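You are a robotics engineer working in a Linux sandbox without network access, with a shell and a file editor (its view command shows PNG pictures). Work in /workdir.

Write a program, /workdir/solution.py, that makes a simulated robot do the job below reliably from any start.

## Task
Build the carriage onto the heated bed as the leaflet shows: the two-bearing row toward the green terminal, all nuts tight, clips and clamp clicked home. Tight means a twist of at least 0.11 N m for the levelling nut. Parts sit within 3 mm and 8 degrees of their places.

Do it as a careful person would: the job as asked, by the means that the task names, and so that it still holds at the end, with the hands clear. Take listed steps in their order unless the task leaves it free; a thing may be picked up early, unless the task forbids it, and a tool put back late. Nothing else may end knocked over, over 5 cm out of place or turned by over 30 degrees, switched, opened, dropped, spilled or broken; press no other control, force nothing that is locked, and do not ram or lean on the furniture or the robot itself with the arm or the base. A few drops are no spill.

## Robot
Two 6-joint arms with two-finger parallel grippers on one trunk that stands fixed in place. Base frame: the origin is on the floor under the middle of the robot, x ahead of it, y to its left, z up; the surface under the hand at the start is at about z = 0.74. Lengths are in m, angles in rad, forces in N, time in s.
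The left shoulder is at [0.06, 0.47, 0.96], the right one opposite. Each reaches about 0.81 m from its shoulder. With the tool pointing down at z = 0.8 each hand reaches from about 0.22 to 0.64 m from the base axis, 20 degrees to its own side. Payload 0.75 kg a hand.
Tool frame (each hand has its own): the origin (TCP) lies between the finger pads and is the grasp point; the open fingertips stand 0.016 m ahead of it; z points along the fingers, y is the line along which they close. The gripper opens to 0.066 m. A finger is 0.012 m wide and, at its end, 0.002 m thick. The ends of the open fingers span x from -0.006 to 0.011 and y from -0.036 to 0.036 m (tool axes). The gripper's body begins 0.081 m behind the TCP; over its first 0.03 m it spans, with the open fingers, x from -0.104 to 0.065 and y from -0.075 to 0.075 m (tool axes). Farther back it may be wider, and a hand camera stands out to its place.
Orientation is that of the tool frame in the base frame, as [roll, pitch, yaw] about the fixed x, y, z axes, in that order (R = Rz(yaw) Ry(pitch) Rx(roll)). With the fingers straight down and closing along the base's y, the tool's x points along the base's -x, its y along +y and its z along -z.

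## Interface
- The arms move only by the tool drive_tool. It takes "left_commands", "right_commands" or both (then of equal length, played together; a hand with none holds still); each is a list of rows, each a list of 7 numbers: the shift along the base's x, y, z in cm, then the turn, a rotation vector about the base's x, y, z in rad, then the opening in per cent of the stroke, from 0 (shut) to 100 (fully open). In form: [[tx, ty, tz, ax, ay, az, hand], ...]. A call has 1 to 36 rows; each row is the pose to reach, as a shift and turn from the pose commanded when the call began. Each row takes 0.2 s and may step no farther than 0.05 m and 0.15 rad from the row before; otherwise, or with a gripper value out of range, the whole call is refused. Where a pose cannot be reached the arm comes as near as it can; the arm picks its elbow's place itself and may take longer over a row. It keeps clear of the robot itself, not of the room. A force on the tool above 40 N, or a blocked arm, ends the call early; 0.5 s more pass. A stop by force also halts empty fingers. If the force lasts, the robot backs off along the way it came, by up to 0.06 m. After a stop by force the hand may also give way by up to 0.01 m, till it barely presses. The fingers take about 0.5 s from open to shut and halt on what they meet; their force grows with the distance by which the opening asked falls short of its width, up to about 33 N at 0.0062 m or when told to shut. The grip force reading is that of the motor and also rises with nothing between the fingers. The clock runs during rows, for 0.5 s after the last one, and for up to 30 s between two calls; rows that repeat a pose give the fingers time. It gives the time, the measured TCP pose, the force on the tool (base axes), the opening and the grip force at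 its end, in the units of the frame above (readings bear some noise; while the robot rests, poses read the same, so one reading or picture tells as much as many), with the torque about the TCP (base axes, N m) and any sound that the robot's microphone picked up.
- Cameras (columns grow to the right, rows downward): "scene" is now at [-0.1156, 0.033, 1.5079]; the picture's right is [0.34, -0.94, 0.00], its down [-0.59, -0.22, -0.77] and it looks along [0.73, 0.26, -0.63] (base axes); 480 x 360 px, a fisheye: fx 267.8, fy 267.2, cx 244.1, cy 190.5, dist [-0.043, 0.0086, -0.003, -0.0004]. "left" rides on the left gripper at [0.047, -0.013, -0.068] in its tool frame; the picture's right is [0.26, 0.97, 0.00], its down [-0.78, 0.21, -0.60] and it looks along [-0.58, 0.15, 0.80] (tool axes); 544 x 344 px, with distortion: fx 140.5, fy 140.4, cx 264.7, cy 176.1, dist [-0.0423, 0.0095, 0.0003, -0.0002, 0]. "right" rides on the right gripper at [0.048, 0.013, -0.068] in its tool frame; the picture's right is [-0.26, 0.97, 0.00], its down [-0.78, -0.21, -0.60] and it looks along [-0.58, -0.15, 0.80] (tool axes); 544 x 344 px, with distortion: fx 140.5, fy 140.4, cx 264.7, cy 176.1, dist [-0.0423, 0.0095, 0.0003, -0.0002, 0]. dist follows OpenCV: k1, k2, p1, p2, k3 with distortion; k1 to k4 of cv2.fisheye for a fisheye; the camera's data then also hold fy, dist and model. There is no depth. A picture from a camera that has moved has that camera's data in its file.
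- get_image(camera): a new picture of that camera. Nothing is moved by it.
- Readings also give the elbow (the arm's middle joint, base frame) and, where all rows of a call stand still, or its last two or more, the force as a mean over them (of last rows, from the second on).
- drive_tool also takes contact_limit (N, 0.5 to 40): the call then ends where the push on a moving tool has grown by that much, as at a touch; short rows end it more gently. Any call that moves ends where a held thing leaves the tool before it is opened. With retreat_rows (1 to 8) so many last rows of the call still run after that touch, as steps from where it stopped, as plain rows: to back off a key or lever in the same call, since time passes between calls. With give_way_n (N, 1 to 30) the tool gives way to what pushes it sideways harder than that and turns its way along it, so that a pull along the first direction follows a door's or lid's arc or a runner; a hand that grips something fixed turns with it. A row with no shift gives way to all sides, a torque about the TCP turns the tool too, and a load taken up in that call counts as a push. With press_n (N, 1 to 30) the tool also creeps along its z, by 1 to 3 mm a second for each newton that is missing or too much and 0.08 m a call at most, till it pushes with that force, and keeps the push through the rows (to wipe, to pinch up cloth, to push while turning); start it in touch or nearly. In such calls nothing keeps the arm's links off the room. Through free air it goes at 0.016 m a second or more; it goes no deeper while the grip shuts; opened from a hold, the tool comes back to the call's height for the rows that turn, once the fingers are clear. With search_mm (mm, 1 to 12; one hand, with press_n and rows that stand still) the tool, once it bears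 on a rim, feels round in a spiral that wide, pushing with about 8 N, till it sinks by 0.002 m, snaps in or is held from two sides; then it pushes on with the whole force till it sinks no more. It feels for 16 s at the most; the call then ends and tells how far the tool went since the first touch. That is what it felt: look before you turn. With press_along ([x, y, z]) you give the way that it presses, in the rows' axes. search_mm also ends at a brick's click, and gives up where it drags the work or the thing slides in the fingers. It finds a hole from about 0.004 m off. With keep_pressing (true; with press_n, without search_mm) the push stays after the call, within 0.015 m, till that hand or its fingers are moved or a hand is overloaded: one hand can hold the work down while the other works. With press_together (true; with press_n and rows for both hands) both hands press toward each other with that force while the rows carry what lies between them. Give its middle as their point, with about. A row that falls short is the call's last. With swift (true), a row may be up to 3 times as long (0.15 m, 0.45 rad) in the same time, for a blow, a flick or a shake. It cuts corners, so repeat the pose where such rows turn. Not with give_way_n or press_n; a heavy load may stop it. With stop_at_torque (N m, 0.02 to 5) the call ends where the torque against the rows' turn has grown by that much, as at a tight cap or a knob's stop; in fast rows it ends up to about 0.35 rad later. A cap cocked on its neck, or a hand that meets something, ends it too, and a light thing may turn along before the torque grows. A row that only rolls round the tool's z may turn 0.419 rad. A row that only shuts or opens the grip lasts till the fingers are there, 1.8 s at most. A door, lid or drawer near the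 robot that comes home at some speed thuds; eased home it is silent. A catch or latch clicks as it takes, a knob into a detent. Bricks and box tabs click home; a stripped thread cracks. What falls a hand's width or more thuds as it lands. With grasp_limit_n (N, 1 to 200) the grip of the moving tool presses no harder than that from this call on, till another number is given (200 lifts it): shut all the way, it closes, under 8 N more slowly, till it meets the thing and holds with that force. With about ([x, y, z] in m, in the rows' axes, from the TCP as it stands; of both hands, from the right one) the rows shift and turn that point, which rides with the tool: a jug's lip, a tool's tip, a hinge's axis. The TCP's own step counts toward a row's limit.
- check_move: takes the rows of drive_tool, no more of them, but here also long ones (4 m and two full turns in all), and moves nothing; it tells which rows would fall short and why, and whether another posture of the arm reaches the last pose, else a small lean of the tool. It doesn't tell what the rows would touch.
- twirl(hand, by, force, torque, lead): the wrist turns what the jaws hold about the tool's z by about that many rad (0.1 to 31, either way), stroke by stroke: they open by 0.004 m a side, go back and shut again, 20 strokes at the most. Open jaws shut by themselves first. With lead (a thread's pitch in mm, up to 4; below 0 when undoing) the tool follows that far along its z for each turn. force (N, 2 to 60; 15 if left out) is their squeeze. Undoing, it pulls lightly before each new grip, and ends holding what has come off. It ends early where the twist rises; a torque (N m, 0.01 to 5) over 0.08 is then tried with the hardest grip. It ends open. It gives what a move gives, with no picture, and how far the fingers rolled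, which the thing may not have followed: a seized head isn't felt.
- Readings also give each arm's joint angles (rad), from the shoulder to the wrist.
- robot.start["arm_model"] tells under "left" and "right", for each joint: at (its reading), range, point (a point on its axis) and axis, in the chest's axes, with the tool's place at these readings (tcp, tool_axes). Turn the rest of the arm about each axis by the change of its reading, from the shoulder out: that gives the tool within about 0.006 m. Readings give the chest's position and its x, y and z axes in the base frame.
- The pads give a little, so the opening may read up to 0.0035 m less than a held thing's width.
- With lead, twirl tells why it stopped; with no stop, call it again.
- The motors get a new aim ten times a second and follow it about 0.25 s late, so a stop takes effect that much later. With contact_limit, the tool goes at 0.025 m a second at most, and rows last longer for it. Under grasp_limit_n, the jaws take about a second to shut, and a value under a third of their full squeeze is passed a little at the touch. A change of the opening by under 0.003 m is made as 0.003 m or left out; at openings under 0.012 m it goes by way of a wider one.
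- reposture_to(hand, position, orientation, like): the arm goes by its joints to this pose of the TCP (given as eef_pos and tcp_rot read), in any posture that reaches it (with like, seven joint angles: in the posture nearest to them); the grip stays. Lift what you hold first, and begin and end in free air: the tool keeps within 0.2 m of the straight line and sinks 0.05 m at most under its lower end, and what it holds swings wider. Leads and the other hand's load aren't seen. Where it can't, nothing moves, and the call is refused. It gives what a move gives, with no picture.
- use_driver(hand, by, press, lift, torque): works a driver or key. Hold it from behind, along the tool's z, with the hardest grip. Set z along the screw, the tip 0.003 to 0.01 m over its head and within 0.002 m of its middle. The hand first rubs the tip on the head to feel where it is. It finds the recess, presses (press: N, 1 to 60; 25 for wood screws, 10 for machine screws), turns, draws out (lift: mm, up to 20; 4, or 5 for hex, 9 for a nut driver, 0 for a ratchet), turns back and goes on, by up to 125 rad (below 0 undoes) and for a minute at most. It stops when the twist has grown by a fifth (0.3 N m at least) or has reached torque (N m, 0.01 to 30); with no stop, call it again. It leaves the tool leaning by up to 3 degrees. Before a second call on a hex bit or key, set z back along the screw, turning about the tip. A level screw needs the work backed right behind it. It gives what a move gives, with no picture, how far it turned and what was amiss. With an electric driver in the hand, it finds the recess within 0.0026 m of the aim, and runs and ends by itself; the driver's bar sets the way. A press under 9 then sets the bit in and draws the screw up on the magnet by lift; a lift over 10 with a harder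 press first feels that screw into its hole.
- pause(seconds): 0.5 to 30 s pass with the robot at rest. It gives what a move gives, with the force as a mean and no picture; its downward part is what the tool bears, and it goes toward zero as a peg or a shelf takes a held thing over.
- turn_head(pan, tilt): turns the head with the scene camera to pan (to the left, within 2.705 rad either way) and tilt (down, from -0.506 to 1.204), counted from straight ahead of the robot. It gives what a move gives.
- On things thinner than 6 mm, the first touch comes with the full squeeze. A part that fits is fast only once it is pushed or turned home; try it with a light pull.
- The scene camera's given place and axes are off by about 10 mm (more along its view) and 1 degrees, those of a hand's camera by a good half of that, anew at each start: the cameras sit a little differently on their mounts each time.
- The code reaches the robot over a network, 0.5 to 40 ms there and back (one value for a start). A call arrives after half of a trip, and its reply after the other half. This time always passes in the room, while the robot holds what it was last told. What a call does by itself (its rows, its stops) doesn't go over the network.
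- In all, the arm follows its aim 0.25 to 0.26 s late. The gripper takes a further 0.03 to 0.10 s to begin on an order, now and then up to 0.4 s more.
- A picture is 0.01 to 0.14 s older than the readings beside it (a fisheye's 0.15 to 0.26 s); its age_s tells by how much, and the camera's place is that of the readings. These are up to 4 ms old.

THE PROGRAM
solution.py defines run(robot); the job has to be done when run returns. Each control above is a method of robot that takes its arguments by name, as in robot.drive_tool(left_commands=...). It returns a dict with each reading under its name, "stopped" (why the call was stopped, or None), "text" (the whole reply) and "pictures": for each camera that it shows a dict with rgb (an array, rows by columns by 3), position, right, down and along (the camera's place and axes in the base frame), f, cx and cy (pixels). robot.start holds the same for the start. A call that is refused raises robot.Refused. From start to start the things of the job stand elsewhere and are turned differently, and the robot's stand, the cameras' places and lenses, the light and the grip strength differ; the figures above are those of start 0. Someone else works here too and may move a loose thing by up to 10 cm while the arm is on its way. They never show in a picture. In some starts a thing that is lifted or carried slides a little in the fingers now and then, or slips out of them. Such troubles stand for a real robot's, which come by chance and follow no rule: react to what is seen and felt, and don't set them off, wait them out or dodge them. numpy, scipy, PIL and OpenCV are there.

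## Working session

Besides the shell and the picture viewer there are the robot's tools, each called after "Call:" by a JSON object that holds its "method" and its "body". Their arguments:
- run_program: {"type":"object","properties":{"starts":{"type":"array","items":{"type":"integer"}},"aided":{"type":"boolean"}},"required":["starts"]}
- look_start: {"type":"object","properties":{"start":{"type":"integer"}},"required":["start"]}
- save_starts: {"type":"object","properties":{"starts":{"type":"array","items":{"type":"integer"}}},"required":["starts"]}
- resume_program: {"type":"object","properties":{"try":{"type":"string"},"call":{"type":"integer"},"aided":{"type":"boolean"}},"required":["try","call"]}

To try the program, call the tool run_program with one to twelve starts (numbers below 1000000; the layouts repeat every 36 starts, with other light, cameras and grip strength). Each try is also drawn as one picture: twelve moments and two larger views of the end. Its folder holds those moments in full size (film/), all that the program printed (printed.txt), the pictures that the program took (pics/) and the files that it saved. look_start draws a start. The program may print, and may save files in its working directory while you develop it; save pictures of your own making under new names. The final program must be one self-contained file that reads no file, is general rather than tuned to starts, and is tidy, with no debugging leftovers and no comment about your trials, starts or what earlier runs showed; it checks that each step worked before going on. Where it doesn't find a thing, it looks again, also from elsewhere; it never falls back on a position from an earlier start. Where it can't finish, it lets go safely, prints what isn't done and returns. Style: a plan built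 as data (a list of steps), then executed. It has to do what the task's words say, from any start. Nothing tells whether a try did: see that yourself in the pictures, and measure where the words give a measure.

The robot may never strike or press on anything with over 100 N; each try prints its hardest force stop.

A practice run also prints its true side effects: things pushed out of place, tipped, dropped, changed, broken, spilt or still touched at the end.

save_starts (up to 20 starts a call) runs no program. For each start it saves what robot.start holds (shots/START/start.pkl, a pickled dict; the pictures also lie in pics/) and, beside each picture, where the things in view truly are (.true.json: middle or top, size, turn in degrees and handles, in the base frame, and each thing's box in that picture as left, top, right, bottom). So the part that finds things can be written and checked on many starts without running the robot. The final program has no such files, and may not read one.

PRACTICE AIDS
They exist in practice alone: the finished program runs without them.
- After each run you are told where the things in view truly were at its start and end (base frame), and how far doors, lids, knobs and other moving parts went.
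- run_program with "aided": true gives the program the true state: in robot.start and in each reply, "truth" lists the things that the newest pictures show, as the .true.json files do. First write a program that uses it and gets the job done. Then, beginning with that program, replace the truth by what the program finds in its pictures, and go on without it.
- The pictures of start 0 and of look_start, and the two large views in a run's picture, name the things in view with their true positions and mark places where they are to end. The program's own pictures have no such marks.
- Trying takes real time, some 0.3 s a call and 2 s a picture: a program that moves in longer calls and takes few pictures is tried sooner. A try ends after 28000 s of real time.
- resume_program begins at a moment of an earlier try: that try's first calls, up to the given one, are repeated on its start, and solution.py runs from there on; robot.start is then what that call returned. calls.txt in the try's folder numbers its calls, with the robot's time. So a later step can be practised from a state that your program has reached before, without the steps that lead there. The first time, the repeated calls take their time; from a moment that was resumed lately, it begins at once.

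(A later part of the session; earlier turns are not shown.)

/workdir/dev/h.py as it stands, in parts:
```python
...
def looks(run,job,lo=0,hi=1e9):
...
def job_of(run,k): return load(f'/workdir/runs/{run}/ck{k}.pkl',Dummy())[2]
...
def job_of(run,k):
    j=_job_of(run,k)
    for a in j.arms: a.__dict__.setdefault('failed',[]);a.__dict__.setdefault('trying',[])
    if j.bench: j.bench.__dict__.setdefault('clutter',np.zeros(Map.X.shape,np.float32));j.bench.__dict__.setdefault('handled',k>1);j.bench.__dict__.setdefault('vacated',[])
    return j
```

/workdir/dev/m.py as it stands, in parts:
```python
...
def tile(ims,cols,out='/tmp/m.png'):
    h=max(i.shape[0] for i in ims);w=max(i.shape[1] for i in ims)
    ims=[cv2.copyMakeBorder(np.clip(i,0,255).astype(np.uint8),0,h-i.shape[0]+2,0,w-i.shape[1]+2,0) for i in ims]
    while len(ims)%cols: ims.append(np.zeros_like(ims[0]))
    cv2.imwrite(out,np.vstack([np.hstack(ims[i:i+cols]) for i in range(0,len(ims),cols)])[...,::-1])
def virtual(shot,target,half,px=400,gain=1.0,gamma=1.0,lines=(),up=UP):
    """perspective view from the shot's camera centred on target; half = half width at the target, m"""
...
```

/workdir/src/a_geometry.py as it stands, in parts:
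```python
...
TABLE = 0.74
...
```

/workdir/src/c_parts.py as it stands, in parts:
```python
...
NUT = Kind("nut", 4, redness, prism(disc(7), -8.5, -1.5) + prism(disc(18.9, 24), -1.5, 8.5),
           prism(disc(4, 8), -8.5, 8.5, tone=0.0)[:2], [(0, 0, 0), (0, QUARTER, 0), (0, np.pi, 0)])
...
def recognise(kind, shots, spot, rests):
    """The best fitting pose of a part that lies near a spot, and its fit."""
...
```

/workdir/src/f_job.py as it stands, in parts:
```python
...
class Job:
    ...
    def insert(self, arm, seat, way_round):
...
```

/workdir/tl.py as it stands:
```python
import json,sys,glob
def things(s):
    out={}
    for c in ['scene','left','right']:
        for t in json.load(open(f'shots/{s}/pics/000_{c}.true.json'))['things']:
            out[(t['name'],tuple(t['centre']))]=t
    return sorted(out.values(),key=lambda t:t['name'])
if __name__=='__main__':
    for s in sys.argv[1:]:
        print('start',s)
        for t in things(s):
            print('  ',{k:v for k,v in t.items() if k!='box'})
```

```bash
cd /workdir && sed -n 1,330p src/f_job.py
```

```text
# ---------------------------------------------------------------- the work

# For the left arm, mirrored for the right: x, y, z, the camera's heading, the lean and its heading.
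VIEWS = [(0.36, 0.3, 0.87, 0.8, 0, 0), (0.38, 0.2, 0.86, 0, 0, 0), (0.40, 0.2, 0.86, 0, -0.4, 0),
         (0.40, 0.15, 0.86, 1.5, 0.4, 1.5), (0.40, 0.15, 0.86, 1.5, 0.5, -1.5), (0.38, 0.05, 0.86, 1.3, 0, 0),
         (0.38, 0.05, 0.86, 0, 0, 0), (0.5, 0, 0.86, 0.6, 0.55, -0.8), (0.5, 0, 0.86, -0.8, 0.55, -0.8),
         (0.56, 0.05, 0.86, -2, 0.6, -0.7), (0.45, 0.2, 0.86, -3, 0, 0), (0.38, 0.2, 0.86, -1.5, 0, 0)]
FRINGE = [(0.1, -0.1, 0), (0.25, -0.1, 0), (0.37, -0.09, 0), (0.44, 0.04, 0), (0.1, 0.6, 0), (0.28, 0.6, 0)]
PLATE_FALLS = (0, 0.0078, 0.0258, -0.0142)                   # its rest, its seat, the screws' tips, the table
NUT_OPENING, NUT_STROKE = 0.056, 2.85
NUT_FREE_TURN = 34.3                                         # rad that a nut runs at least before it bears
NUT_SNUG, NUT_TIGHT = 0.19, 0.27                             # N m as read, the wrist's own friction included


class Search:
    """Chooses where to try a part next. One that comes down in vain sinks the deeper the nearer it is to its seat."""

    SPOTS = np.stack(np.meshgrid(*[np.arange(-20, 21) * 0.0003] * 2, [0]), -1)[:, :, 0]

    def __init__(self, spread):
        self.odds = (1 + (norm(self.SPOTS) / spread) ** 2 / 4) ** -3
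        self.slips, self.misfits = [np.zeros(3)], []

    def aim(self):
        odds = self.odds.copy()
        if self.misfits:
            level = np.sum(self.misfits, 0) / (len(self.misfits) + 0.5)
            odds *= np.prod((1 + ((self.misfits - level) / 0.0005) ** 2 / 5) ** -3, 0) / (1 + (level / 0.0014) ** 2) ** 2
        return self.SPOTS.reshape(-1, 3)[np.argmax(blurred(odds / odds.max(), 2))] - np.mean(self.slips, 0)

    def missed(self, aimed, reached, over_rim):
        reached = reached * [1, 1, 0]
        distance = norm(self.SPOTS - reached)
        self.odds *= 1 - 0.9 * np.exp(-0.5 * (distance / 0.0008) ** 2)
        self.misfits.append(over_rim + 0.0029 - 0.7 * np.minimum(distance, 0.0045))
        self.slips.append(np.clip(reached - aimed, -0.003, 0.003))


class Job:
    def __init__(self, robot):
        self.robot, self.bench = robot, None
        self.arms = [Arm(robot, side) for side in ("right", "left")]

    # ------------------------------------------------------------ looking

    def park(self, arm):
        rest = tool_pose((0.25, 0.38 * arm.sign, 0.99), 0)
        if arm.adrift or norm(arm.pose.p - rest.p) > 0.03:
            arm.travel(rest)
            arm.anchor()

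    def use(self, arm):
        for other in self.arms:
            if other is not arm or arm.adrift:
                self.park(other)
        return arm

    def look(self, arm):
        return arm.look(self.bench.mat)

    def tour(self, arm, mat):
        """Pictures of the arm's half of the table."""
        low, high = mat.p[1] + 0.03, mat.p[1] + MAT_SIZE[1] - 0.03
        poses = [tool_pose((x, np.clip(arm.sign * y, low, high), z), arm.sign * yaw, lean, arm.sign * toward)
                 for x, y, z, yaw, lean, toward in VIEWS]
        for x, inset, yaw in ((0.3, 0.15, -0.2), (0.31, 0.03, 0), (0.18, 0.03, 0.3), (0.05, 0.03, 0)):
            point = mat @ [x, MAT_SIZE[1] / 2 + arm.sign * (MAT_SIZE[1] / 2 - inset), 0.125]
            leaning = (tool_pose(point, arm.sign * yaw, lean, arm.outward(point)) for lean in (0, 0.2, 0.4, 0.6))
            poses += [pose for pose in leaning if arm.slack(pose) > 0.2][:1]
        self.use(arm).opening, shots = STROKE, []
        for pose in poses:
            arm.travel(pose, rest=1)
            shots.append(arm.look(mat))
        self.park(arm)
        return shots

    def view(self, point, sides):
        """Pictures of a point from nearby, from that many sides."""
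        relief, views, shots = Relief(self.bench, self.bench.solids()), [], []
        for arm, yaw, lean in product(self.arms, np.arange(12) * np.pi / 6, (0, 0.3, 0.6, 0.8)):
            pose = tool_pose(point, yaw, lean, arm.outward(point)) @ Pose((0.04, 0, -0.09 / np.cos(lean)))
            views.append((arm.strain(pose) + relief.crowding(pose, fingers(STROKE)) + 0.5 * lean, yaw, arm, pose))
        views = sorted((view for view in views if view[0] < 2), key=lambda view: view[0])
        while views and len(shots) < sides:
            _, yaw, arm, pose = views[0]
            self.use(arm).opening = STROKE
            arm.travel(pose, rest=1)
            shots.append(self.look(arm))
            views = [view for view in views if abs(wrap(view[1] - yaw)) > 1]
        return shots

    def spot_mat(self):
        for pan, tilt in ((0, 0.9), (0.3, 0.8), (-0.3, 0.8)):
            self.robot.turn_head(pan=pan, tilt=tilt)
            mat = find_mat(Shot(self.robot.get_image(camera="scene")["pictures"]["scene"]))
            if mat:
                return mat
        raise Trouble("the mat is not in sight")

    def survey(self):
        """Free the hands, look over the table and take stock; the first time, gauge the arms on the mat's lines."""
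        self.clear_hands()
        mat = self.bench.mat if self.bench else self.spot_mat()
        shots = {arm.side: self.tour(arm, mat) for arm in self.arms}
        if not self.bench:
            mat, share = calibrate([arm.rig for arm in self.arms], shots, mat)
            say("mat", mat.p, mat.yaw, share)  #D
            if share < 0.6:
                raise Trouble("the arms could not be gauged on the mat")
            self.bench = Bench(mat)
            self.robot.keep("survey", shots)  #D
        shots = sum(shots.values(), [])
        self.find_boards(shots)
        self.find_mounted(shots)
        self.find_loose(shots)

    def find_board(self, board, shots, last, tops=(0,)):
        """A board's pose: where it was last, or else wherever it shows, at one of these heights over its usual one."""
        fits = [board.fit(shots, last, leeway(0.005, 0, 0, 0.05))] if last else []
        for top in board.top + np.array(tops):
            if any(share > 0.55 for _, share in fits):
                break
            guess = board.locate(Map.mosaic(shots, top)[0], self.bench.on_mat(GRID, 0.02))
            fits += [board.fit(shots, flat(*guess.p[:2], guess.yaw, top), leeway(0.01, 0, 0, 0.1))] if guess else []
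        pose, share = max(fits, key=lambda fit: fit[1], default=(None, 0))
        if pose and share < 0.55 and len(tops) > 1:
            pose, share = board.fit(shots, pose, leeway(0.01, 0.01, 0.2, 0.1))
        say("board", board.name, [round(f, 2) for _, f in fits], round(share, 2), pose and mm(pose.p), pose and self.robot.off(board, pose.p))  #D
        if share < 0.3:
            raise Trouble(f"the {board.name} is not in sight")
        return pose

    def find_boards(self, shots):
        bench = self.bench
        bench.rack = self.find_board(RACK, shots, bench.rack)
        if bench.mounted(PLATE):
            covered = [shot.covered(bench.covers()) for shot in shots]
            seated = bench.plate.pose.p[2] - PLATE.top
            return bench.shift_base(PLATE, self.find_board(PLATE, covered, bench.plate.pose, [seated]))
        plate = self.find_board(PLATE, shots, bench.plate and bench.plate.pose, PLATE_FALLS if bench.rest else [0])
        covers = [plate @ points for points in PLATE_SLABS] + (bench.covers() if bench.bed else [])
        bed = self.find_board(BED, [shot.covered(covers) for shot in shots], bench.bed)
        bench.plate, bench.rest, bench.bed = Part(PLATE, plate), bench.rest or plate, bench.bed or bed
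        bench.shift_base(BED, bed)
        off = bench.seat(PLATE, 0).inv() @ plate
        if norm(off.p) < 0.004 and abs(off.yaw) < 0.05:
            bench.plate.seat = 0

    def find_mounted(self, shots):
        """See which seats are taken, as far as they are not built over."""
        bench, known = self.bench, {(part.kind, part.seat): part for part in self.bench.mounted()}
        built_over = {SPACER: range(4) if bench.plate.seat == 0 else (),
                      BEARING: [part.seat for part in bench.mounted(CLIP)]}
        bench.parts = [bench.plate]
        for kind in KINDS if bench.plate.seat == 0 else [SPACER]:
            for seat in range(kind.count):
                part, pose = known.get((kind, seat)), bench.seat(kind, seat)
                near = clearest(shots, pose.p, 0.7 * kind.radius, 4)
                if near and seat not in built_over.get(kind, ()):
                    found, fit = kind.fit(near, pose, leeway(0.003, 0.002, 0, 0))
                    if part or fit > 0.6: say("stock seat", kind.name, seat, round(fit, 2), mm(found.p - pose.p))  #D
                    there = fit > 0.72 and norm((found.p - pose.p)[:2]) < 0.005 and found.p[2] < pose.p[2] + 0.004
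                    part = (part or Part(kind, pose, seat)) if there else None
                bench.parts += [part] if part else []

    def find_loose(self, shots):
        """Find the parts that are not mounted: on the mat as they usually lie, then farther afield and any way up."""
        bench, floor = self.bench, np.maximum(heights_of(self.bench.slabs()), TABLE)
        for pose in (bench.rack @ seat for seat in RACK_SEATS):
            fit = BEARING.fit(clearest(shots, pose.p, 0.015, 4), pose, leeway(0.002, 0, 0, 0))[1]
            say("stock rack", round(fit, 2))  #D
            bench.parts += [Part(BEARING, pose)] if fit > 0.6 and bench.missing(BEARING) else []
        x, y, _ = np.moveaxis(bench.mat.inv() @ GRID, 2, 0)
        for thorough in (False, True):
            shots = shots + [shot for spot in FRINGE * thorough for shot in self.view(bench.mat @ spot, 1)]
            mosaic, seen = Map.mosaic(shots, floor + 0.01)
            region = (x > -0.04) & ((x < 0.39) | (x < 0.55) & (blurred(is_wood(mosaic), 10) > 0.3)) & (bench.clutter == 0)
            region &= np.abs(y - MAT_SIZE[1] / 2) < MAT_SIZE[1] / 2 + (0.2 if thorough else 0.045)
            plain = (blurred(is_table(mosaic) & seen, 12) > 0.65) & (room_around(bench.slabs()) > 0.004)
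            for kind in filter(bench.missing, KINDS):
                where = region & bench.unclaimed() & (plain | (kind is not BEARING))
                found = find_parts(kind, shots, mosaic, floor, where, kind.rests if thorough or bench.handled else kind.rests[:1])
                say("stock", kind.name, bench.missing(kind), [(round(f, 2), *mm(p.p)[:2], self.robot.off(kind, p.p)) for p, f in found if f > 0.6])  #D
                self.claim(kind, found, floor, 0.4 if thorough else 0.75)
            if not any(map(bench.missing, KINDS)):
                return bench.note_clutter(mosaic, seen)

    def claim(self, kind, found, floor, poorest):
        """Take the best finds for the missing parts; look closer at those that are in any doubt."""
        bench, enough = self.bench, {CLIP: 0.7, BEARING: 0.75, CLAMP: 0.8}.get(kind, 0.85)

        def doubt(pose):
            return 0.1 * ~bench.on_mat(pose.p, -0.02) + 0.1 * sum(norm(pose.p - p) < 0.006 for p in bench.vacated)

        for pose, fit in sorted(found, key=lambda find: doubt(find[0]) - find[1]):
            if not bench.missing(kind) or fit < poorest or bench.overlaps(pose @ kind.points):
                continue
            if doubt(pose) or fit < (0.96 if kind is NUT else 0.9):
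                spot = np.r_[pose.p[:2], at(floor, pose.p)]
                pose, fit = recognise(kind, self.view(spot, 2), spot, kind.rests)
                say("stock close", kind.name, round(fit, 2), mm(pose.p), self.robot.off(kind, pose.p))  #D
            if fit >= enough and not bench.overlaps(pose @ kind.points):
                bench.parts.append(Part(kind, pose))

    def inspect(self, part):
        """Tell the clamp's socket from its slot by close looks at both."""
        relief, shots = Relief(self.bench, self.bench.solids()), []
        along = np.arctan2(part.pose.R[1, 2], part.pose.R[0, 2])
        for yaw in (along, along + np.pi):
            poses = [tool_pose(part.pose.p + 0.03 * UP, yaw + aside, lean) @ Pose(-TIP)
                     for aside in (0, 0.5, -0.5) for lean in (0.7, 0.5, 0.25, 0, -0.3, -0.6)]
            cost, arm, pose = min(((arm.strain(pose) + relief.crowding(pose, fingers(0.05)) + 0.05 * (i % 6) + 0.2 * (i > 5), arm, pose)
                                   for arm in self.arms for i, pose in enumerate(poses)), key=lambda option: option[0])
            if cost < np.inf:
                self.use(arm).opening = 0.05
                arm.travel(pose, rest=1)
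                shots.append(self.look(arm))
        ways = [part.pose, part.pose @ Pose(R=rot_y(np.pi))]
        fits = [[CLAMP.fit([shot], pose, sliding(CLAMP, pose))[1] for shot in shots] for pose in ways]
        say("inspect", np.round(fits, 4).tolist(), [self.robot.askew(CLAMP, pose) for pose in ways])  #D
        if np.max(fits, initial=0) < 0.8:
            raise Trouble("the clamp is no longer where it was")
        part.pose, part.inspected = ways[np.argmin(np.log(1.001 - np.array(fits)).sum(1))], True

    def check_hold(self, arm):
        """See where the part sits in the fingers; a bearing is hidden by them, so its length has to tell."""
        kind, tool = arm.load.kind, arm.pose
        if arm.width < (0.04 if kind is BEARING else 0.002):
            raise Trouble(f"the {kind.name} is no longer in the fingers")
        if kind is BEARING:
            return
        motions = np.array([np.r_[0.003 * np.cross(tool.R[:, 1], UP), 0, 0, 0], np.r_[0.002 * tool.R[:, 1], 0, 0, 0],
                            np.r_[0.0012 * UP, 0, 0, 0]])
        motions = leeway(0.002, 0.001, 0.02, 0.02) if kind is PLATE else motions
        pose, fit = kind.fit([self.look(arm)], tool @ arm.hold, motions)
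        say(f"  [{self.robot.n}] hold", kind.name, round(fit, 2), mm(pose.p - (tool @ arm.hold).p), "w", arm.width, self.robot.off(kind, pose.p))  #D
        if fit < (0.3 if kind is PLATE else 0.4):
            raise Trouble(f"the {kind.name} is not in the fingers as it should be")
        arm.hold = tool.inv() @ pose

    def check_base(self, arm):
        """See where the mounted plate or else the bed is, rolling the hand round until enough of its edges show."""
        bench, shots, start = self.bench, [], arm.joints
        board, last = bench.top_board()
        for roll in (0, 1.2, 2.4):
            if roll:
                arm.follow([start - np.sign(start[5]) * roll * ROLL], rest=1)
            load = [arm.pose @ arm.hold @ arm.load.kind.points] if arm.load else []
            shots.append(self.look(arm).covered(bench.covers() + load))
            pose, share = board.fit(shots, last, leeway(0.004, 0, 0, 0.03))
            shown = board.shown(shots, last)
            if share > 0.45 and shown.min() >= 8 and shown.sum() >= 22:
                break
        if roll:
            arm.follow([start])
        say(f"  [{self.robot.n}] base", board.name, roll, board.shown(shots, last), round(share, 2), mm(pose.p - last.p), np.degrees(wrap(pose.yaw - last.yaw)).round(2), self.robot.off(board, pose.p))  #D
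        if share < 0.3:
            raise Trouble(f"the {board.name} is no longer where it was")
        bench.shift_base(board, pose)

    # ------------------------------------------------------------ taking and setting down

    def take(self, part, move):
        self.grasp(part, move)
        move.arm.move(move.arm.pose.raised(0.02), above(move.arm.pose), step=0.015)

    def grasp(self, part, move):
        if move.arm is None:
            raise Trouble(f"no way was found to take a {part.kind.name}")
        arm, kind, hold = self.use(move.arm), part.kind, move.pick.inv() @ part.pose
        say(f"[{self.robot.n}] take", kind.name, arm.side, mm(part.pose.p), round(move.cost, 2), "leans", lean_of(move.pick), lean_of(move.place))  #D
        arm.opening = move.grasp.opening
        arm.travel(move.pick.raised(0.06))
        arm.rehearse(move.pick.raised(0.045))
        shot = self.look(arm)
        pose, fit = kind.fit([shot], part.pose, leeway(0.004, 0, 0, 0.03) if kind is PLATE else sliding(kind, part.pose))
        say(f"  [{self.robot.n}] hover", round(fit, 2), mm(pose.p - part.pose.p), self.robot.off(kind, pose.p))  #D
        if fit < (0.3 if kind is PLATE else 0.5 if kind is BEARING else 0.8):
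            self.bench.vacated.append(part.pose.p)
            raise Trouble(f"a {kind.name} is no longer where it was")
        if kind is BEARING and norm(self.bench.rack.p - part.pose.p) < 0.05:
            rack, fit = RACK.fit([shot], self.bench.rack, leeway(0.003, 0, 0, 0.03))
            pose = rack @ self.bench.rack.inv() @ part.pose if fit > 0.4 else part.pose
            say("    rack", round(fit, 2), mm(pose.p - part.pose.p), self.robot.off(kind, pose.p))  #D
        part.pose, goal, self.bench.handled = pose, pose @ hold.inv(), True
        if not arm.come_down(goal, 0.024, 0.002):
            raise Trouble(f"the fingers did not get down beside a {kind.name}")
        if kind is PLATE:
            arm.lower(goal.raised(-0.005))
            show(arm, goal, "touch")  #D
        if abs(arm.grip(0, FITTINGS[kind].force) - move.grasp.width) > 0.004:
            show(arm, goal, "bad grip")  #D
            raise Trouble(f"the grip on a {kind.name} failed")
        x, _, z = arm.pose.inv() @ pose.p
        arm.load, arm.hold, arm.trying = part, Pose((x, hold.p[1], z), hold.R), []

    def let_go(self, arm):
        arm.grip(min(STROKE, arm.width + NARROW))
        arm.load, arm.trying = None, []
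        arm.follow(arm.route(arm.pose, arm.pose.raised(0.012), 0.006)
                   + arm.route(arm.pose.raised(0.012), arm.pose.raised(0.045), 0.02), rest=1)

    def set_down(self, arm, pose):
        part, goal = arm.load, pose @ arm.hold.inv()
        arm.trying = [goal]
        arm.travel(goal.raised(0.03))
        arm.rehearse(goal.raised(0.012))
        arm.dip(goal, 0.008)
        show(arm, goal, "set down")  #D
        part.pose, part.moves = pose.shifted((arm.pose.p - goal.p) * [1, 1, 0]), part.moves + 1
        self.let_go(arm)

    def shift(self, part, move):
        """Take a part and set it down elsewhere."""
        before = part.pose
        self.take(part, move)
        self.set_down(move.arm, move.place @ move.pick.inv() @ before)

    # ------------------------------------------------------------ the bed

    def draw_bed(self):
        """Clear a way and draw the bed to where its nuts can be turned from above."""
        bench = self.bench
        for _ in range(3):
            if screw_reach(bench.bed).max() < UPRIGHT_REACH + (0.012 if bench.mounted() else 0.003):
                return
            haul, planned = plan_haul(self.arms, bench), bench.bed
            say("haul", mm(haul.path[-1].p), np.degrees(haul.path[-1].yaw).round(), [lean_of(g[0]) for g in haul.tools])  #D
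            for part in in_the_way(bench, haul.path):
                picks = ways_to_take(self.arms, bench, part)
```

```bash
cd /workdir && sed -n 331,610p src/f_job.py; cat build.py; cat dev/t_plan.py; cat dev/h.py
```

```text
                self.shift(part, plan_set_down(self.arms, bench, part, picks, keep_free=reserved(haul.path)))
            self.lead_bed(haul, planned)
        raise Trouble("the bed did not come within reach")

    def lead_bed(self, haul, planned):
        starts = []
        for arm, grasp, tools in zip(self.arms, haul.grasps, haul.tools):
            arm.opening = grasp.width + 0.016
            arm.travel(above(tools[0]).shifted([0, 0.09 * arm.sign, 0.02]))
        for arm, tools in zip(self.arms, haul.tools):
            arm.move(above(tools[0]), rest=1)
            self.check_base(arm)
            starts.append(self.bench.bed @ planned.inv() @ tools[0])
            arm.rehearse(starts[-1].raised(0.03))
            if not arm.come_down(starts[-1], 0.018, 0.003):
                raise Trouble("the fingers did not get down beside a screw of the bed")
        for arm, grasp in zip(self.arms, haul.grasps):
            if not -0.0028 < arm.grip(0, 15) - grasp.width < 0.004:
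                raise Trouble("the grip on a screw of the bed failed")
        paths = {arm: [arm.joints_for(a.toward(b, share)) + arm.bias for a, b in zip([start] + tools[1:], tools[1:]) for share in (0.5, 1)]
                 for arm, start, tools in zip(self.arms, starts, haul.tools)}
        for _ in range(2):
            aims = {arm: arm.aims(paths[arm]) for arm in self.arms}
            count = max(map(len, aims.values()))
            drive(self.robot, {arm: rows + rows[-1:] * (count - len(rows)) for arm, rows in aims.items()})
            for arm, tools in zip(self.arms, haul.tools): show(arm, tools[-1], "hauled")  #D
            paths = {arm: [paths[arm][-1] + arm.joints_for(tools[-1]) - arm.joints] for arm, tools in zip(self.arms, haul.tools)}
        for arm in self.arms:
            arm.relax()
            arm.grip(arm.width + 0.012)
        self.bench.shift_base(BED, haul.path[-1])
        shots = []
        for arm in self.arms:
            arm.move(above(arm.pose), rest=1)
            shots.append(self.look(arm))
        board, pose = self.bench.top_board()
        self.bench.shift_base(board, self.find_board(board, shots, pose, [pose.p[2] - board.top]))
        for arm in self.arms:
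            arm.move(arm.pose.shifted([0, 0.09 * arm.sign, 0.02]))

    # ------------------------------------------------------------ mounting

    def mount(self, kind, count):
        """Go on until that many parts of a kind are mounted."""
        bench = self.bench
        for part in bench.mounted(kind):
            if FITTINGS[kind].clicks and not part.tight:
                self.press_again(part)
        for _ in range(8):
            if len(bench.mounted(kind)) >= count:
                return
            for part in bench.loose(kind) if kind is CLAMP else []:
                if not part.inspected:
                    self.inspect(part)
            part, move, seat = plan_mounting(self.arms, bench, kind)
            if seat is None:
                self.shift(part, move)
                continue
            way_round = bench.seat(kind, seat).inv() @ move.place @ move.pick.inv() @ part.pose
            if kind is PLATE:
                self.use(move.arm).travel(above(move.place), rest=1)
                self.check_base(move.arm)
            self.take(part, move)
            self.insert(move.arm, seat, way_round)
        raise Trouble(f"no {kind.name} came to lie so that it could be mounted")

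    def insert(self, arm, seat, way_round):
        bench, part = self.bench, arm.load
        kind, fitting = part.kind, FITTINGS[part.kind]

        def tool(height):
            return (bench.seat(kind, seat) @ way_round).raised(height) @ arm.hold.inv()

        def height():
            return (arm.pose @ arm.hold).p[2] - bench.seat(kind, seat).p[2]

        def sinks(offset):
            """Go down step by step for as long as the part follows."""
            arm.dip(tool(fitting.rim - 0.006).shifted(offset), 0.010)
            reached = arm.pose.p - tool(0).p
            say(f"  [{self.robot.n}] tap", mm(offset)[:2], "h", mm(height()), "xy", mm(reached)[:2], "F", (arm.force[2] - unloaded).round(1), self.robot.gap(kind, seat))  #D
            if norm((reached - offset)[:2]) > 0.008:
                raise Trouble(f"the hand is held off the seat of a {kind.name}")
            search.missed(offset, reached, height() - fitting.rim)
            slip = np.clip(np.median(perches or [0]) - fitting.rim, 0, 0.003)
            if height() > fitting.rim - 0.003:
                perches.append(height())
                return False
            for level in fitting.levels:
                arm.lower(tool(level).shifted(offset))
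                say(f"  [{self.robot.n}] low h", mm(height()), "F", (arm.force[2] - unloaded).round(1), self.robot.gap(kind, seat))  #D
                if height() > level + 0.0045 + slip:
                    return False
            return not fitting.clicks or self.press_home(arm, unloaded)

        arm.trying = [tool(0)]
        for tap in range(24):
            if tap % 8 == 0:
                arm.travel(above(tool(fitting.rim + 0.03)), rest=1, step=0.02 if kind is PLATE else 0.03)
                if kind is not PLATE:
                    self.check_base(arm)
                self.check_hold(arm)
                arm.rehearse(tool(fitting.rim + 0.008), 2)
                search, perches, unloaded = Search(0.0011 + 0.0001 * tap), [], arm.force[2]
            if sinks(search.aim()):
                break
            if height() < fitting.rim - 0.003:
                arm.move(tool(fitting.rim + 0.008), step=0.006)
        else:
            raise Trouble(f"a {kind.name} did not go onto its seat")
        part.pose, part.seat, part.tight = bench.seat(kind, seat), seat, fitting.clicks
        self.let_go(arm)
        self.check_seated(part, self.look(arm))

    def press_home(self, arm, unloaded):
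        """Press harder step by step until the part clicks; gives whether it did."""
        arm.sounds = ""
        for _ in range(10):
            if arm.sounds or arm.force[2] - unloaded > 28 or norm(arm.force) > 33:
                break
            arm.press(4)
            say(f"  [{self.robot.n}] press F", (arm.force[2] - unloaded).round(1), mm(arm.pose.p), arm.sounds)  #D
        arm.relax()
        return max(map(arm.sounds.rfind, ("snap", "click"))) > arm.sounds.rfind("pop")

    def press_again(self, part):
        """Make sure of a part that sits on its seat but was not heard to click."""
        ways = ways_to_mount(self.arms, self.bench, part.kind, part.pose)
        move = cheapest(part.kind, ways, ways)
        self.grasp(part, move)
        self.press_home(move.arm, move.arm.force[2])
        part.tight = True
        self.let_go(move.arm)

    def check_seated(self, part, shot):
        kind = part.kind
        pose, fit = kind.fit([shot], part.pose, leeway(0.003, 0.001, 0, 0.02) if kind is PLATE else leeway(0.004, 0, 0, 0))
        say(f"  [{self.robot.n}] seated", kind.name, round(fit, 2), mm(pose.p - part.pose.p), self.robot.gap(kind, part.seat))  #D
        if fit < (0.3 if kind is PLATE else 0.65) or norm(pose.p - part.pose.p) > 0.004:
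            part.seat = None if kind is PLATE else part.seat
            raise Trouble(f"a {kind.name} does not sit on its seat")
        if kind is PLATE:
            part.pose = pose

    # ------------------------------------------------------------ tightening

    def tighten(self, seat):
        """Turn a nut down stroke by stroke, until the twist at the wrist shows that it is tight."""
        bench = self.bench
        nut = next(part for part in bench.mounted(NUT) if part.seat == seat)
        if nut.tight:
            return
        arm = self.use(min(self.arms, key=lambda arm: norm((nut.pose.p - SHOULDER[arm.side])[:2])))

        def tool():
            point = bench.seat(NUT, seat).p + 0.011 * UP
            for lean in (0, 0.025, 0.05, 0.075):
                pose = tool_pose(point, arm.outward(point), lean)
                if arm.slack(pose.raised(0.05)) > 0.06:
                    return arm.rig.tool(arm.joints_for(pose) * (1 - ROLL) - NUT_STROKE * ROLL)
            raise Trouble("a nut is out of reach")

        arm.opening = NUT_OPENING
        arm.travel(tool().raised(0.045), rest=1)
        self.check_base(arm)
        bench.reseat()
        arm.rehearse(tool().raised(0.026))
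        for stroke in range(12):
            pose, fit = NUT.fit([self.look(arm)], nut.pose, sliding(NUT, nut.pose))
            if fit < 0.7:
                raise Trouble("a nut is no longer where it was")
            bench.shift_base(BED, bench.bed.shifted(pose.p - nut.pose.p))
            if norm(arm.pose.p - tool().p) > 0.004:
                if not arm.come_down(tool(), 0.018, 0.0022):
                    raise Trouble("the fingers did not get down beside a nut")
                arm.relax(0.3)
            show(arm, tool(), f"stroke {stroke} fit {fit:.2f}")  #D
            if abs(arm.grip(0) - 0.038) > 0.003:
                raise Trouble("the grip on a nut failed")
            self.turn_nut(arm, nut)
            bench.reseat()
            if nut.tight:
                return self.let_go(arm)
            arm.grip(NUT_OPENING)
            arm.roll(-NUT_STROKE)
        raise Trouble("a nut did not come tight")

    def turn_nut(self, arm, nut):
        """One stroke: in one go while the nut surely runs free, else in steps that end once it is tight."""
        twists = nut.twists
        while arm.aim[5] < NUT_STROKE - 0.01 and not nut.tight:
            step = 0.15 if max(twists[-3:]) > NUT_SNUG else 0.4 if nut.stiff else max(0.4, NUT_FREE_TURN - nut.turned)
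            angle = min(NUT_STROKE, arm.aim[5] + step)
            nut.turned, nut.stiff = nut.turned + angle - arm.aim[5], True
            arm.roll(angle, **({"stop_at_torque": 0.25} if step > 1 else {}))
            nut.stiff = step < 1 or arm.twist > NUT_SNUG
            say(f"  [{self.robot.n}] turned {nut.turned:.1f} twist {arm.twist:.2f}", arm.width, self.robot.gap(NUT, nut.seat), self.robot.near("bed", np.zeros(3))["yaw"] if self.robot.truth else "")  #D
            if arm.width < 0.034:
                raise Trouble("a nut slipped from the fingers")
            twists.append(arm.twist)
            nut.tight = sum(twist > NUT_TIGHT for twist in twists[-4:]) > 1 or min(twists[-7:]) > NUT_SNUG

    # ------------------------------------------------------------ finishing, and starting afresh after trouble

    def finish(self):
        """Look the carriage over and take the hands away."""
        self.find_mounted(self.view(self.bench.plate.pose.p, 4))
        self.clear_hands()
        for kind in filter(self.bench.missing, KINDS):
            raise Trouble(f"a {kind.name} is missing from the carriage")

    def clear_hands(self):
        """Let go of what is mounted, put back what is not, and take the arms away."""
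        for arm in self.arms:
            arm.failed, arm.trying = arm.failed + arm.trying, []
            if arm.load and (arm.width < 0.002 or arm.load.seat is not None):
                arm.load = None
            if arm.opening == 0:
                arm.relax()
            if arm.opening == 0 and not arm.load:
                self.let_go(arm)
            if arm.pose.p[2] < TRAVEL - 0.01:
                arm.move(above(arm.pose), step=0.015)
        for arm in self.arms:
            arm.adrift = True
            self.park(arm)
        for arm in self.arms:
            if arm.load:
                self.set_down(arm, arm.load.pose)
                self.park(arm)


PLAN = [("look over the table", Job.survey),
        ("draw the bed within reach", Job.draw_bed),
        *[(f"put on spacer {n}", Job.mount, SPACER, n) for n in (1, 2, 3, 4)],
        ("put on the plate", Job.mount, PLATE, 1),
        *[(f"put on nut {n}", Job.mount, NUT, n) for n in (1, 2, 3, 4)],
        *[(f"tighten nut {seat + 1}", Job.tighten, seat) for seat in (0, 2, 1, 3)],
        *[(f"lay in bearing {n}", Job.mount, BEARING, n) for n in (1, 2, 3)],
        *[(f"click home clip {n}", Job.mount, CLIP, n) for n in (1, 2, 3)],
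        ("click home the belt clamp", Job.mount, CLAMP, 1),
        ("check the carriage", Job.finish)]
ATTEMPTS = 5


def run(robot):
    """Work through the plan. After any trouble it is taken from the top: steps whose work still holds pass at once."""
    robot = Rec(robot)  #D
    job, failures, number = robot.restored() or Job(robot), Counter(), robot.first  #D
    #F job, failures, number = Job(robot), Counter(), 0
    while number < len(PLAN) and max(failures.values(), default=0) < ATTEMPTS:
        title, action, *details = PLAN[number]
        robot.checkpoint(job, number, title)  #D
        if number >= robot.last: return robot.save()  #D
        try:
            action(job, *details)
            number += 1
        except Exception as trouble:
            print(f"{title}: {trouble}")
            if not isinstance(trouble, Trouble): say(traceback.format_exc())  #D
            say(f"TROUBLE [{robot.n}] {title}: {trouble}")  #D
            if robot.strict: return robot.save()  #D
            failures[number] += 1
            number = 0
    if number == len(PLAN):
        print("The carriage is built.")
        return robot.save()  #D
        #F return
    try:
        job.clear_hands()
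    except Exception as trouble:
        print(f"The hands could not be taken away: {trouble}")
    print("Not done:", "; ".join(step[0] for step in PLAN[max(failures):]))
    robot.save()  #D
import sys,glob,base64,re
# build.py final | build.py [ck=file] [last=N] [strict=1]
src='\n\n\n'.join(open(f).read().strip('\n') for f in sorted(glob.glob('/workdir/src/*.py')))+'\n'
if sys.argv[1:]==['final']:
    src=re.sub(r'#F ','',''.join(l for l in src.splitlines(True) if not l.rstrip().endswith('#D')))
else:
    o=dict(a.split('=') for a in sys.argv[1:]);ck=o.pop('ck',None);extra=o.pop('x',None)
    src+='\n\nOPT=%r\nCK=%r\n'%({k:int(v) for k,v in o.items()},base64.b64encode(open(ck,'rb').read()) if ck else None)+open('/workdir/dev/harness.py').read()
    if extra: src+=open(extra).read()
open('/workdir/solution.py','w').write(src)
compile(src,'solution.py','exec')
import sys,os;sys.path.insert(0,'/workdir/dev');sys.path.insert(0,'/workdir');os.chdir('/workdir')
from m import *
from tl import things
import time,builtins
def say(*a): print(*a) if os.environ.get("V") else None
import m;m.say=say
class R: pass
def world(st):
    r=R();r.start=pickle.load(open(f'shots/{st}/start.pkl','rb'));r.n=0
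    arms=[Arm(r,s) for s in('right','left')]
    mat=find_mat(Shot(r.start['pictures']['scene']));b=Bench(mat);T=things(st);rng=np.random.default_rng(st)
    for t in T:
        x,y,_=t['centre'];a=np.radians(t['yaw']);n=t['name']
        if 'bed' in n:b.bed=flat(x,y,a,BED.top)
        if 'plate' in n:b.plate=Part(PLATE,flat(x,y,a,PLATE.top));b.rest=b.plate.pose;b.parts.append(b.plate)
        for k,o in((SPACER,0),(NUT,0),(CLIP,np.pi),(CLAMP,0)):
            if n.endswith(k.name): b.parts.append(Part(k,flat(x,y,a+o)@k.rests[0]))
    B=[t for t in T if 'linear' in t['name']];b.rack=flat(*np.mean([t['centre'] for t in B],0)[:2],np.radians(B[0]['yaw']),RACK.top)
    b.parts+=[Part(BEARING,b.rack@s) for s in RACK_SEATS]
    for k in(SPACER,CLAMP,CLIP):
        while len(b.loose(k))<k.count:
            p=b.mat@[rng.uniform(0.02,0.3),rng.uniform(0.02,0.56),0]
            if at(room_around(b.solids()),p)>0.035: b.parts.append(Part(k,flat(*p[:2],rng.uniform(0,6.3))@k.rests[0]))
    return arms,b
def lean(T): return round(float(np.arccos(min(1,-T.R[2,2]))*np.sign(-T.R[2,0])),1)
def d(mv): return f'{mv.arm.side[0]}{mv.cost:.1f}({lean(mv.pick)},{lean(mv.place)})'
def do(part,mv): part.moves+=1;part.pose=mv.place@mv.pick.inv()@part.pose
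if __name__=='__main__':
  for st in map(int,sys.argv[1:]):
    arms,b=world(st);t0=time.time();out=[str(st)]
    try:
        h=plan_haul(arms,b);g=h.path[-1];out.append(f'bed->{g.p[0]:.2f},{g.p[1]:.2f},d{np.degrees(wrap(g.yaw-b.bed.yaw)):.0f} r{screw_reach(g).max():.3f} {time.time()-t0:.0f}s')
        for part in in_the_way(b,h.path):
            mv=plan_set_down(arms,b,part,ways_to_take(arms,b,part),keep_free=reserved(h.path))
            if mv.arm is None: raise Trouble('clear '+part.kind.name)
            do(part,mv);out.append(f'c{mv.cost-DETOUR:.1f}')
        b.bed=g
        for k in(SPACER,PLATE,NUT,BEARING,CLIP,CLAMP):
            n=0;out.append('|'+k.name[:4])
            while b.empty_seats(k):
                part,mv,seat=plan_mounting(arms,b,k);do(part,mv);part.seat=seat
                out.append(('*' if seat is None else '')+(d(mv) if mv.cost>1.3 or k in(PLATE,CLAMP) or seat is None else '.'));n+=1
                if n>9: raise Trouble('loop')
    except Trouble as e: out.append('TROUBLE '+str(e))
    print(*out,f'{time.time()-t0:.0f}s',flush=True)
"""load sources + harness for offline work"""
import sys,os;sys.path.insert(0,'/workdir/dev')
import m
G=m.__dict__;G['OPT']={};G['CK']=None;exec(open('/workdir/dev/harness.py').read(),G)
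G['say']=print
globals().update({k:v for k,v in G.items() if not k.startswith('__')})
sys.path.insert(0,'/workdir');import tl,json
def load(f,robot=None):
    o=thaw(open(f,'rb').read(),robot)
    return o
def survey(run):
    S=load(f'/workdir/runs/{run}/survey.pkl')
    for s in S:
        for sh in S[s]: sh.rgb=sh.rgb.astype(np.float32)
    return S
class Dummy(Rec):
    def __init__(s,truth=()): s.truth=list(truth);s.n=0
def looks(run,job,lo=0,hi=1e9):
    out={}
    with open(f'/workdir/runs/{run}/looks.pkl','rb') as f:
        while 1:
            try: n,side,q,w,pic,truth=pickle.load(f)
            except EOFError: break
            if not lo<=n<=hi: continue
            arm=[a for a in job.arms if a.side==side][0]
            sh=Shot(pic,arm.rig.camera(q),q);sh.tool=arm.rig.tool(q);sh.side=side;sh.truth=truth;sh.width=w
            for sg in(-1,1): sh.hide(sh.tool@finger(w,sg))
            sh.balance(job.bench.mat);out[n]=sh
    return out
def job_of(run,k): return load(f'/workdir/runs/{run}/ck{k}.pkl',Dummy())[2]
_job_of=job_of
def job_of(run,k):
    j=_job_of(run,k)
    for a in j.arms: a.__dict__.setdefault('failed',[]);a.__dict__.setdefault('trying',[])
    if j.bench: j.bench.__dict__.setdefault('clutter',np.zeros(Map.X.shape,np.float32));j.bench.__dict__.setdefault('handled',k>1);j.bench.__dict__.setdefault('vacated',[])
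    return j
```

```bash
cd /workdir && cat dev/m.py dev/harness.py dev/dry.py | head -330; (python3 dev/t_plan.py $(seq 0 17) > /tmp/plan_a.txt 2>&1 &) ; (python3 dev/t_plan.py $(seq 18 35) > /tmp/plan_b.txt 2>&1 &)
```

```text
import sys,pickle,os
import glob
for _f in sorted(glob.glob('/workdir/src/*.py')): exec(compile(open(_f).read(),_f,'exec'))
np.set_printoptions(precision=4,suppress=True,linewidth=160)
def shots005():
    f='/tmp/s005.pkl'
    if not os.path.exists(f):
        import t_cal
        d,P,rigs,shots,mat,share,cov,m0=t_cal.load('005_start0',0)
        out={s:[(e[5],sh.pose.p,sh.pose.R,sh.joints) for e,sh in zip([e for e in P if e[1]==s],shots[s])] for s in shots}
        pickle.dump((out,(mat.p,mat.R)),open(f,'wb'))
    out,m=pickle.load(open(f,'rb'));mat=Pose(*m)
    S={s:[Shot(p,Pose(a,b),q) for p,a,b,q in out[s]] for s in out}
    for s in S:
        for sh in S[s]: sh.balance(mat)
    return S,mat
def ortho(shot,frame,x0,x1,y0,y1,res,z=0,grid=10,gain=1.0,gamma=1.0):
    """mm; picture right = frame x, up = frame y"""
    xs=np.arange(x0,x1,res);ys=np.arange(y1,y0,-res)
    X,Y=np.meshgrid(xs,ys);P=frame@(np.dstack([X,Y,0*X+z])/1000)
    uv=shot.project(P).astype(np.float32)
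    im=cv2.remap(shot.rgb,uv[...,0],uv[...,1],cv2.INTER_CUBIC)
    im=(np.clip(im*gain/255,0,1)**gamma*255).astype(np.uint8).copy()
    if grid:
        for g in np.arange(np.ceil(x0/grid)*grid,x1,grid):
            c=int(round((g-x0)/res)); cv2.line(im,(c,0),(c,6),(255,255,0)); cv2.putText(im,'%d'%g,(c-8,17),0,0.33,(255,255,0))
            for h in np.arange(np.ceil(y0/grid)*grid,y1,grid): im[min(int(round((y1-h)/res)),len(im)-1),min(c,im.shape[1]-1)]=(255,0,255)
        for h in np.arange(np.ceil(y0/grid)*grid,y1,grid):
            r=int(round((y1-h)/res)); cv2.line(im,(0,r),(6,r),(255,255,0)); cv2.putText(im,'%d'%h,(8,r+4),0,0.33,(255,255,0))
    return im
def tile(ims,cols,out='/tmp/m.png'):
    h=max(i.shape[0] for i in ims);w=max(i.shape[1] for i in ims)
    ims=[cv2.copyMakeBorder(np.clip(i,0,255).astype(np.uint8),0,h-i.shape[0]+2,0,w-i.shape[1]+2,0) for i in ims]
    while len(ims)%cols: ims.append(np.zeros_like(ims[0]))
    cv2.imwrite(out,np.vstack([np.hstack(ims[i:i+cols]) for i in range(0,len(ims),cols)])[...,::-1])
def virtual(shot,target,half,px=400,gain=1.0,gamma=1.0,lines=(),up=UP):
    """perspective view from the shot's camera centred on target; half = half width at the target, m"""
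    d=np.array(target)-shot.pose.p;r=norm(d);z=d/r;x=np.cross(z,up);x/=norm(x);y=np.cross(z,x)
    a=np.linspace(-half,half,px);X,Y=np.meshgrid(a,a)
    P=np.array(target)+X[...,None]*x+Y[...,None]*y
    uv=shot.project(P).astype(np.float32)
    im=cv2.remap(shot.rgb,uv[...,0],uv[...,1],cv2.INTER_CUBIC)
    im=(np.clip(im*gain/255,0,1)**gamma*255).astype(np.uint8).copy()
    for L,col in lines:
        c=(np.asarray(L)-shot.pose.p)@np.stack([x,y,z],1);n=(c[...,:2]/c[...,2:]*r+half)/(2*half)*(px-1)
        for e in n: cv2.polylines(im,[np.round(e*16).astype(np.int32)],False,col,1,cv2.LINE_AA,4)
    return im
def box_edges(lo,hi):
    import itertools
    c=np.array(list(itertools.product(*zip(lo,hi))),float)
    return np.array([(a,b) for a,b in itertools.combinations(c,2) if (a!=b).sum()==1])
def from_run(run,ck):
    """calibrated shots of a recorded run: {call: Shot}"""
    n,st,extra=pickle.load(open(ck if '/' in ck else f'/workdir/runs/{run}/{ck}','rb'))
    rigs={}
    for s,d in st.items():
        r=Calibration.__new__(Calibration);r.side=s;r.nominal=Pose(*d['nom']);r.set(d['x']);rigs[s]=r
    start,log=pickle.load(open(f'/workdir/runs/{run}/rec.pkl','rb'))
    last=start;S={};mat=flat(*extra['mat']) if 'mat' in extra else None
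    for n,name,kw,r,t in log:
        if 'left_eef_pos' in r: last=r
        if name=='get_image' and kw['camera']!='scene':
            s=kw['camera'];q=inverse(s,read_pose(last,s));sh=Shot(r['pictures'][s],rigs[s].camera(q),q);sh.side=s;sh.tool=rigs[s].tool(q);sh.truth=r.get('truth');sh.width=last[s+'_width']
            if mat: sh.balance(mat)
            for sg in(-1,1): sh.hide(sh.tool@finger(sh.width,sg))
            S[n]=sh
    return S,rigs,mat,log
# ---- development harness
import pickle, time, os, io, base64, traceback
np.set_printoptions(precision=4, suppress=True, linewidth=200, legacy='1.25')
def say(*a):
    with open('say.txt','a') as f: print(*a,file=f)
def mm(v): return (np.array(v)*1000).round(1)
def lean_of(T): return round(float(np.arccos(min(1,-T.R[2,2]))*np.sign(-T.R[2,0])),2)
def show(arm,goal,tag=''):
    P=arm.pose; say(f'  [{arm.robot.n}] {tag} {arm.side[0]} miss',mm(goal.p-P.p),np.degrees(norm(vector_of(goal.R@P.R.T))).round(1),'F',arm.force,'w',arm.width)
def _make(name): return object.__new__(globals()[name])
def _tuple(name,v): return globals()[name](*v)
SINGLE=['SPACER','NUT','BEARING','CLIP','CLAMP','BED','PLATE','RACK']
CLASSES=['Pose','Arm','Job','Bench','Part','Calibration','Shot']
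def freeze(o):
    class P(pickle.Pickler):
        def persistent_id(s,x):
            if type(x).__name__=='Rec': return 'robot'
            for n in SINGLE+CLASSES+['_make']:
                if x is globals()[n]: return n
        def reducer_override(s,x):
            if type(x).__name__ in CLASSES:
                d=dict(x.__dict__)
                if type(x).__name__=='Shot':
                    d['rgb']=x.rgb.astype(np.float16);d.pop('ridges',None)
                return _make,(type(x).__name__,),d
            return NotImplemented
    b=io.BytesIO();P(b).dump(o);return b.getvalue()
def thaw(b,robot=None):
    class U(pickle.Unpickler):
        def persistent_load(s,n): return robot if n=='robot' else globals()[n]
    return U(io.BytesIO(b)).load()
NAMES={'spacer':'spacer','nut':'nut','bearing':'linear bearing','clip':'clip','clamp':'clamp','bed':'bed','plate':'plate','rack':'zzz'}
REC=[]
class Rec:
    def __init__(s, robot):
        REC.append(s)
        s.r=robot; s.start=robot.start; s.Refused=robot.Refused; s.log=[]; s.n=0; s.truth=robot.start.get('truth') or []; s.t0=time.time()
        s.first=0; s.last=OPT.get('last',99); s.strict=OPT.get('strict',0); s.job=None; s.clock=0
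    def __getattr__(s, name):
        if name.startswith('__'): raise AttributeError(name)
        def call(**kw):
            r=getattr(s.r,name)(**kw); s.n+=1
            if r.get('truth'): s.truth=r['truth']
            s.clock=r.get('clock',s.clock)
            if name=='get_image' and s.job and s.job.bench and kw['camera']!='scene':
                arm=[a for a in s.job.arms if a.side==kw['camera']][0]
                s.log.append((s.n,kw['camera'],arm.joints,arm.width,r['pictures'][kw['camera']],r.get('truth')))
            return r
        return call
    def restored(s):
        if not CK: return None
        s.n,s.first,job=thaw(base64.b64decode(CK),s)
        for a in job.arms: a.take(s.start); a.__dict__.setdefault('adrift',False); a.__dict__.setdefault('failed',[]); a.__dict__.setdefault('trying',[])
        for p in job.bench.parts: p.__dict__.setdefault('turned',0.0);p.__dict__.setdefault('stiff',False)
        job.bench.__dict__.setdefault('clutter',np.zeros(Map.X.shape,np.float32))
        return job
    def checkpoint(s,job,number,title):
        if number<=s.__dict__.get('top',-1): return
        s.top=number; s.job=job; open(f'ck{number}.pkl','wb').write(freeze((s.n,number,job))); say(f'== {number} {title} call {s.n} t {s.clock:.0f} real {time.time()-s.t0:.0f}'); s.flush()
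    def keep(s,name,o): open(name+'.pkl','wb').write(freeze(o))
    def flush(s):
        with open('looks.pkl','ab') as f:
            for l in s.log: pickle.dump(l,f)
        s.log=[]
    def save(s):
        s.flush(); say(f'END call {s.n} t {s.clock:.0f} real {time.time()-s.t0:.0f}')
    def near(s,name,p):
        t=[t for t in s.truth if t['name'].endswith(NAMES[name])]
        return min(t,key=lambda t:norm(np.array(t['centre'])-p)) if t else None
    def off(s,kind,p):
        t=s.near(kind.name,p)
        return '' if not t else 'T'+str(((np.array(t['centre'])-p)*1000).round().astype(int))+(f"t{t['tilt']}" if t['tilt'] else '')
    def askew(s,kind,pose):
        t=s.near(kind.name,pose.p)
        return None if not t else round(float(np.degrees(wrap(np.arctan2(-pose.R[1,2],-pose.R[0,2])-np.radians(t['yaw']+90)))))
    def gap(s,kind,seat):
        b=s.near('bed',np.zeros(3))
        if not b: return ''
        f=FITTINGS[kind];S=flat(*b['centre'][:2],np.radians(b['yaw']),BED.top+(0.022 if f.base is PLATE else 0))@f.seats[seat]
        t=s.near(kind.name,S.p)
        return '' if not t else 'G'+str(((np.array(t['centre'])-S.p)*1000).round().astype(int))+f" t{t['tilt']} y{t['yaw']:.0f}"

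_run=run
def run(robot):
    try: _run(robot)
    except Exception:
        say(traceback.format_exc()); print('CRASH',traceback.format_exc().splitlines()[-1])
        if REC: REC[-1].save()
"""kinematic dry run with perfect vision: catches programming errors and routes"""
import sys,os;sys.path.insert(0,'/workdir/dev')
from t_plan import *
import m
G=m.__dict__;G['OPT']={};G['CK']=None;exec(open('/workdir/dev/harness.py').read(),G)
class Fake:
    Refused=KeyError
    def __init__(s,st):
        s.start=pickle.load(open(f'/workdir/shots/{st}/start.pkl','rb'));s.rep=dict(s.start);s.rows=0
    def drive_tool(s,**kw):
        r=dict(s.rep,stopped=None,text='')
        for a in s.job.arms:
            rows=kw.get(a.side+'_commands')
            if not rows: continue
            assert 1<=len(rows)<=36;prev=np.zeros(7);s.rows+=len(rows)+2.5;P0=forward(a.side,a.aim)
            for row in np.array(rows):
                assert norm(row[:3]-prev[:3])<=5,row
                v=vector_of(rot_of(row[3:6])@rot_of(prev[3:6]).T);P=Pose(P0.p+row[:3]/100,rot_of(row[3:6])@P0.R)
                assert norm(v)<=0.15 or (norm(v)<0.419 and norm(np.cross(v,P.R[:,2]))<1e-3),v
                prev=row;q=inverse(a.side,P);assert q is not None and (q>JOINT_LOW-0.03).all() and (q<JOINT_HIGH+0.03).all(),q
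                for b in s.job.arms:
                    if b is not a and len(kw)<2 or b is not a and 'grasp_limit_n' in kw: s.gap=min(s.gap,gap_between(P,b.pose) if norm(P.p-b.pose.p)<0.35 else 1)
            q=q+sag(q)-a.play;T=forward(a.side,q);r[a.side+'_eef_pos']=T.p;r[a.side+'_tcp_rot']=Rotation.from_matrix(T.R).as_euler('xyz')
            r[a.side+'_width']=max(row[6]/100*0.066,s.w);r['heard']='snap' if a.load else ''
            r[a.side+'_ft_torque']=[0,0,0.1+0.3*(s.job.bench is not None and any(p.turned>38 and not p.tight for p in s.job.bench.parts))]
        s.rep=r;return r
    def reposture_to(s,**k): return s.rep
    def turn_head(s,**k): return s.rep
    def get_image(s,camera): return s.start
for st in map(int,sys.argv[1:]):
    os.chdir('/workdir');arms,b=world(st);os.chdir('/tmp');open('say.txt','w');f=Fake(st);f.w=0.004;f.k=0;f.gap=1
    G['calibrate']=lambda *a:(b.mat,1);Kind.fit=Board.fit=lambda s,shots,pose,*a:(pose,0.99)
    def stock(s,shots): s.bench=b
    Job.find_boards=stock;Job.find_mounted=Job.find_loose=lambda *a:0;Shot.covered=lambda s,*a:s;Shot.balance=lambda *a:1;Shot.hide=lambda *a:1
    if not hasattr(Job,'i0'): Job.i0=Job.__init__;Job.t0=Job.grasp
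    def init(s,r): Job.i0(s,r);f.job=s
    def take(s,p,mv):
        f.w=mv.grasp.width;Job.t0(s,p,mv)
    def lead(s,*a): f.w=0.004;Job.l0(s,*a)
    if not hasattr(Job,'l0'): Job.l0=Job.lead_bed;Job.g0=Job.tighten
    Job.__init__=init;Job.grasp=take;Job.lead_bed=lead;Job.tighten=lambda s,k:(setattr(f,'w',0.038),Job.g0(s,k));G['Rec'].keep=lambda *a:0;G['Rec'].flush=lambda *a:0;G['OPT']['strict']=1
    print(st,end=' ');run(f);print('   sim s',round(f.rows*0.2),'joint routes',open('say.txt').read().count('joint route'),'gap',round(f.gap,3),flush=True)
```

```bash
cd /workdir && cat > /tmp/t1.py <<'E'
import sys;sys.path.insert(0,'/workdir/dev')
from h import *
job=job_of('048_start28',3)
L=looks('048_start28',job,256,256);sh=L[256]
print([t for t in sh.truth if 'nut' in t['name']])
spot=np.array([0.4009,-0.1412,TABLE])
p,f=recognise(NUT,[sh],spot,NUT.rests[1:2]);print(p.p,p.R,f)
im=virtual(sh,spot+[0,0,0.019],0.05,500)
tile([im,cv2.resize(sh.raw,None,fx=1.45,fy=1.45)],2)
E
python3 /tmp/t1.py
```

```text
[{'name': 'levelling nut', 'centre': [0.267, -0.13, 0.748], 'size': [0.039, 0.039, 0.017], 'yaw': 8.0, 'tilt': 180, 'foot_top_z': [0.74, 0.757]}, {'name': 'levelling nut', 'centre': [0.399, -0.141, 0.76], 'size': [0.039, 0.039, 0.017], 'yaw': -121.0, 'tilt': 90, 'foot_top_z': [0.733, 0.787]}, {'name': 'levelling nut', 'centre': [0.357, -0.086, 0.748], 'size': [0.039, 0.039, 0.017], 'yaw': 162.0, 'tilt': 0, 'foot_top_z': [0.74, 0.757]}, {'name': 'levelling nut', 'centre': [0.549, -0.13, 0.748], 'size': [0.039, 0.039, 0.017], 'yaw': -23.0, 'tilt': 0, 'foot_top_z': [0.74, 0.757]}]
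[ 0.3983 -0.1375  0.7589] [[ 0.      0.4405  0.8978]
 [-0.      0.8978 -0.4405]
 [-1.      0.      0.    ]] 0.7417616848631515
```

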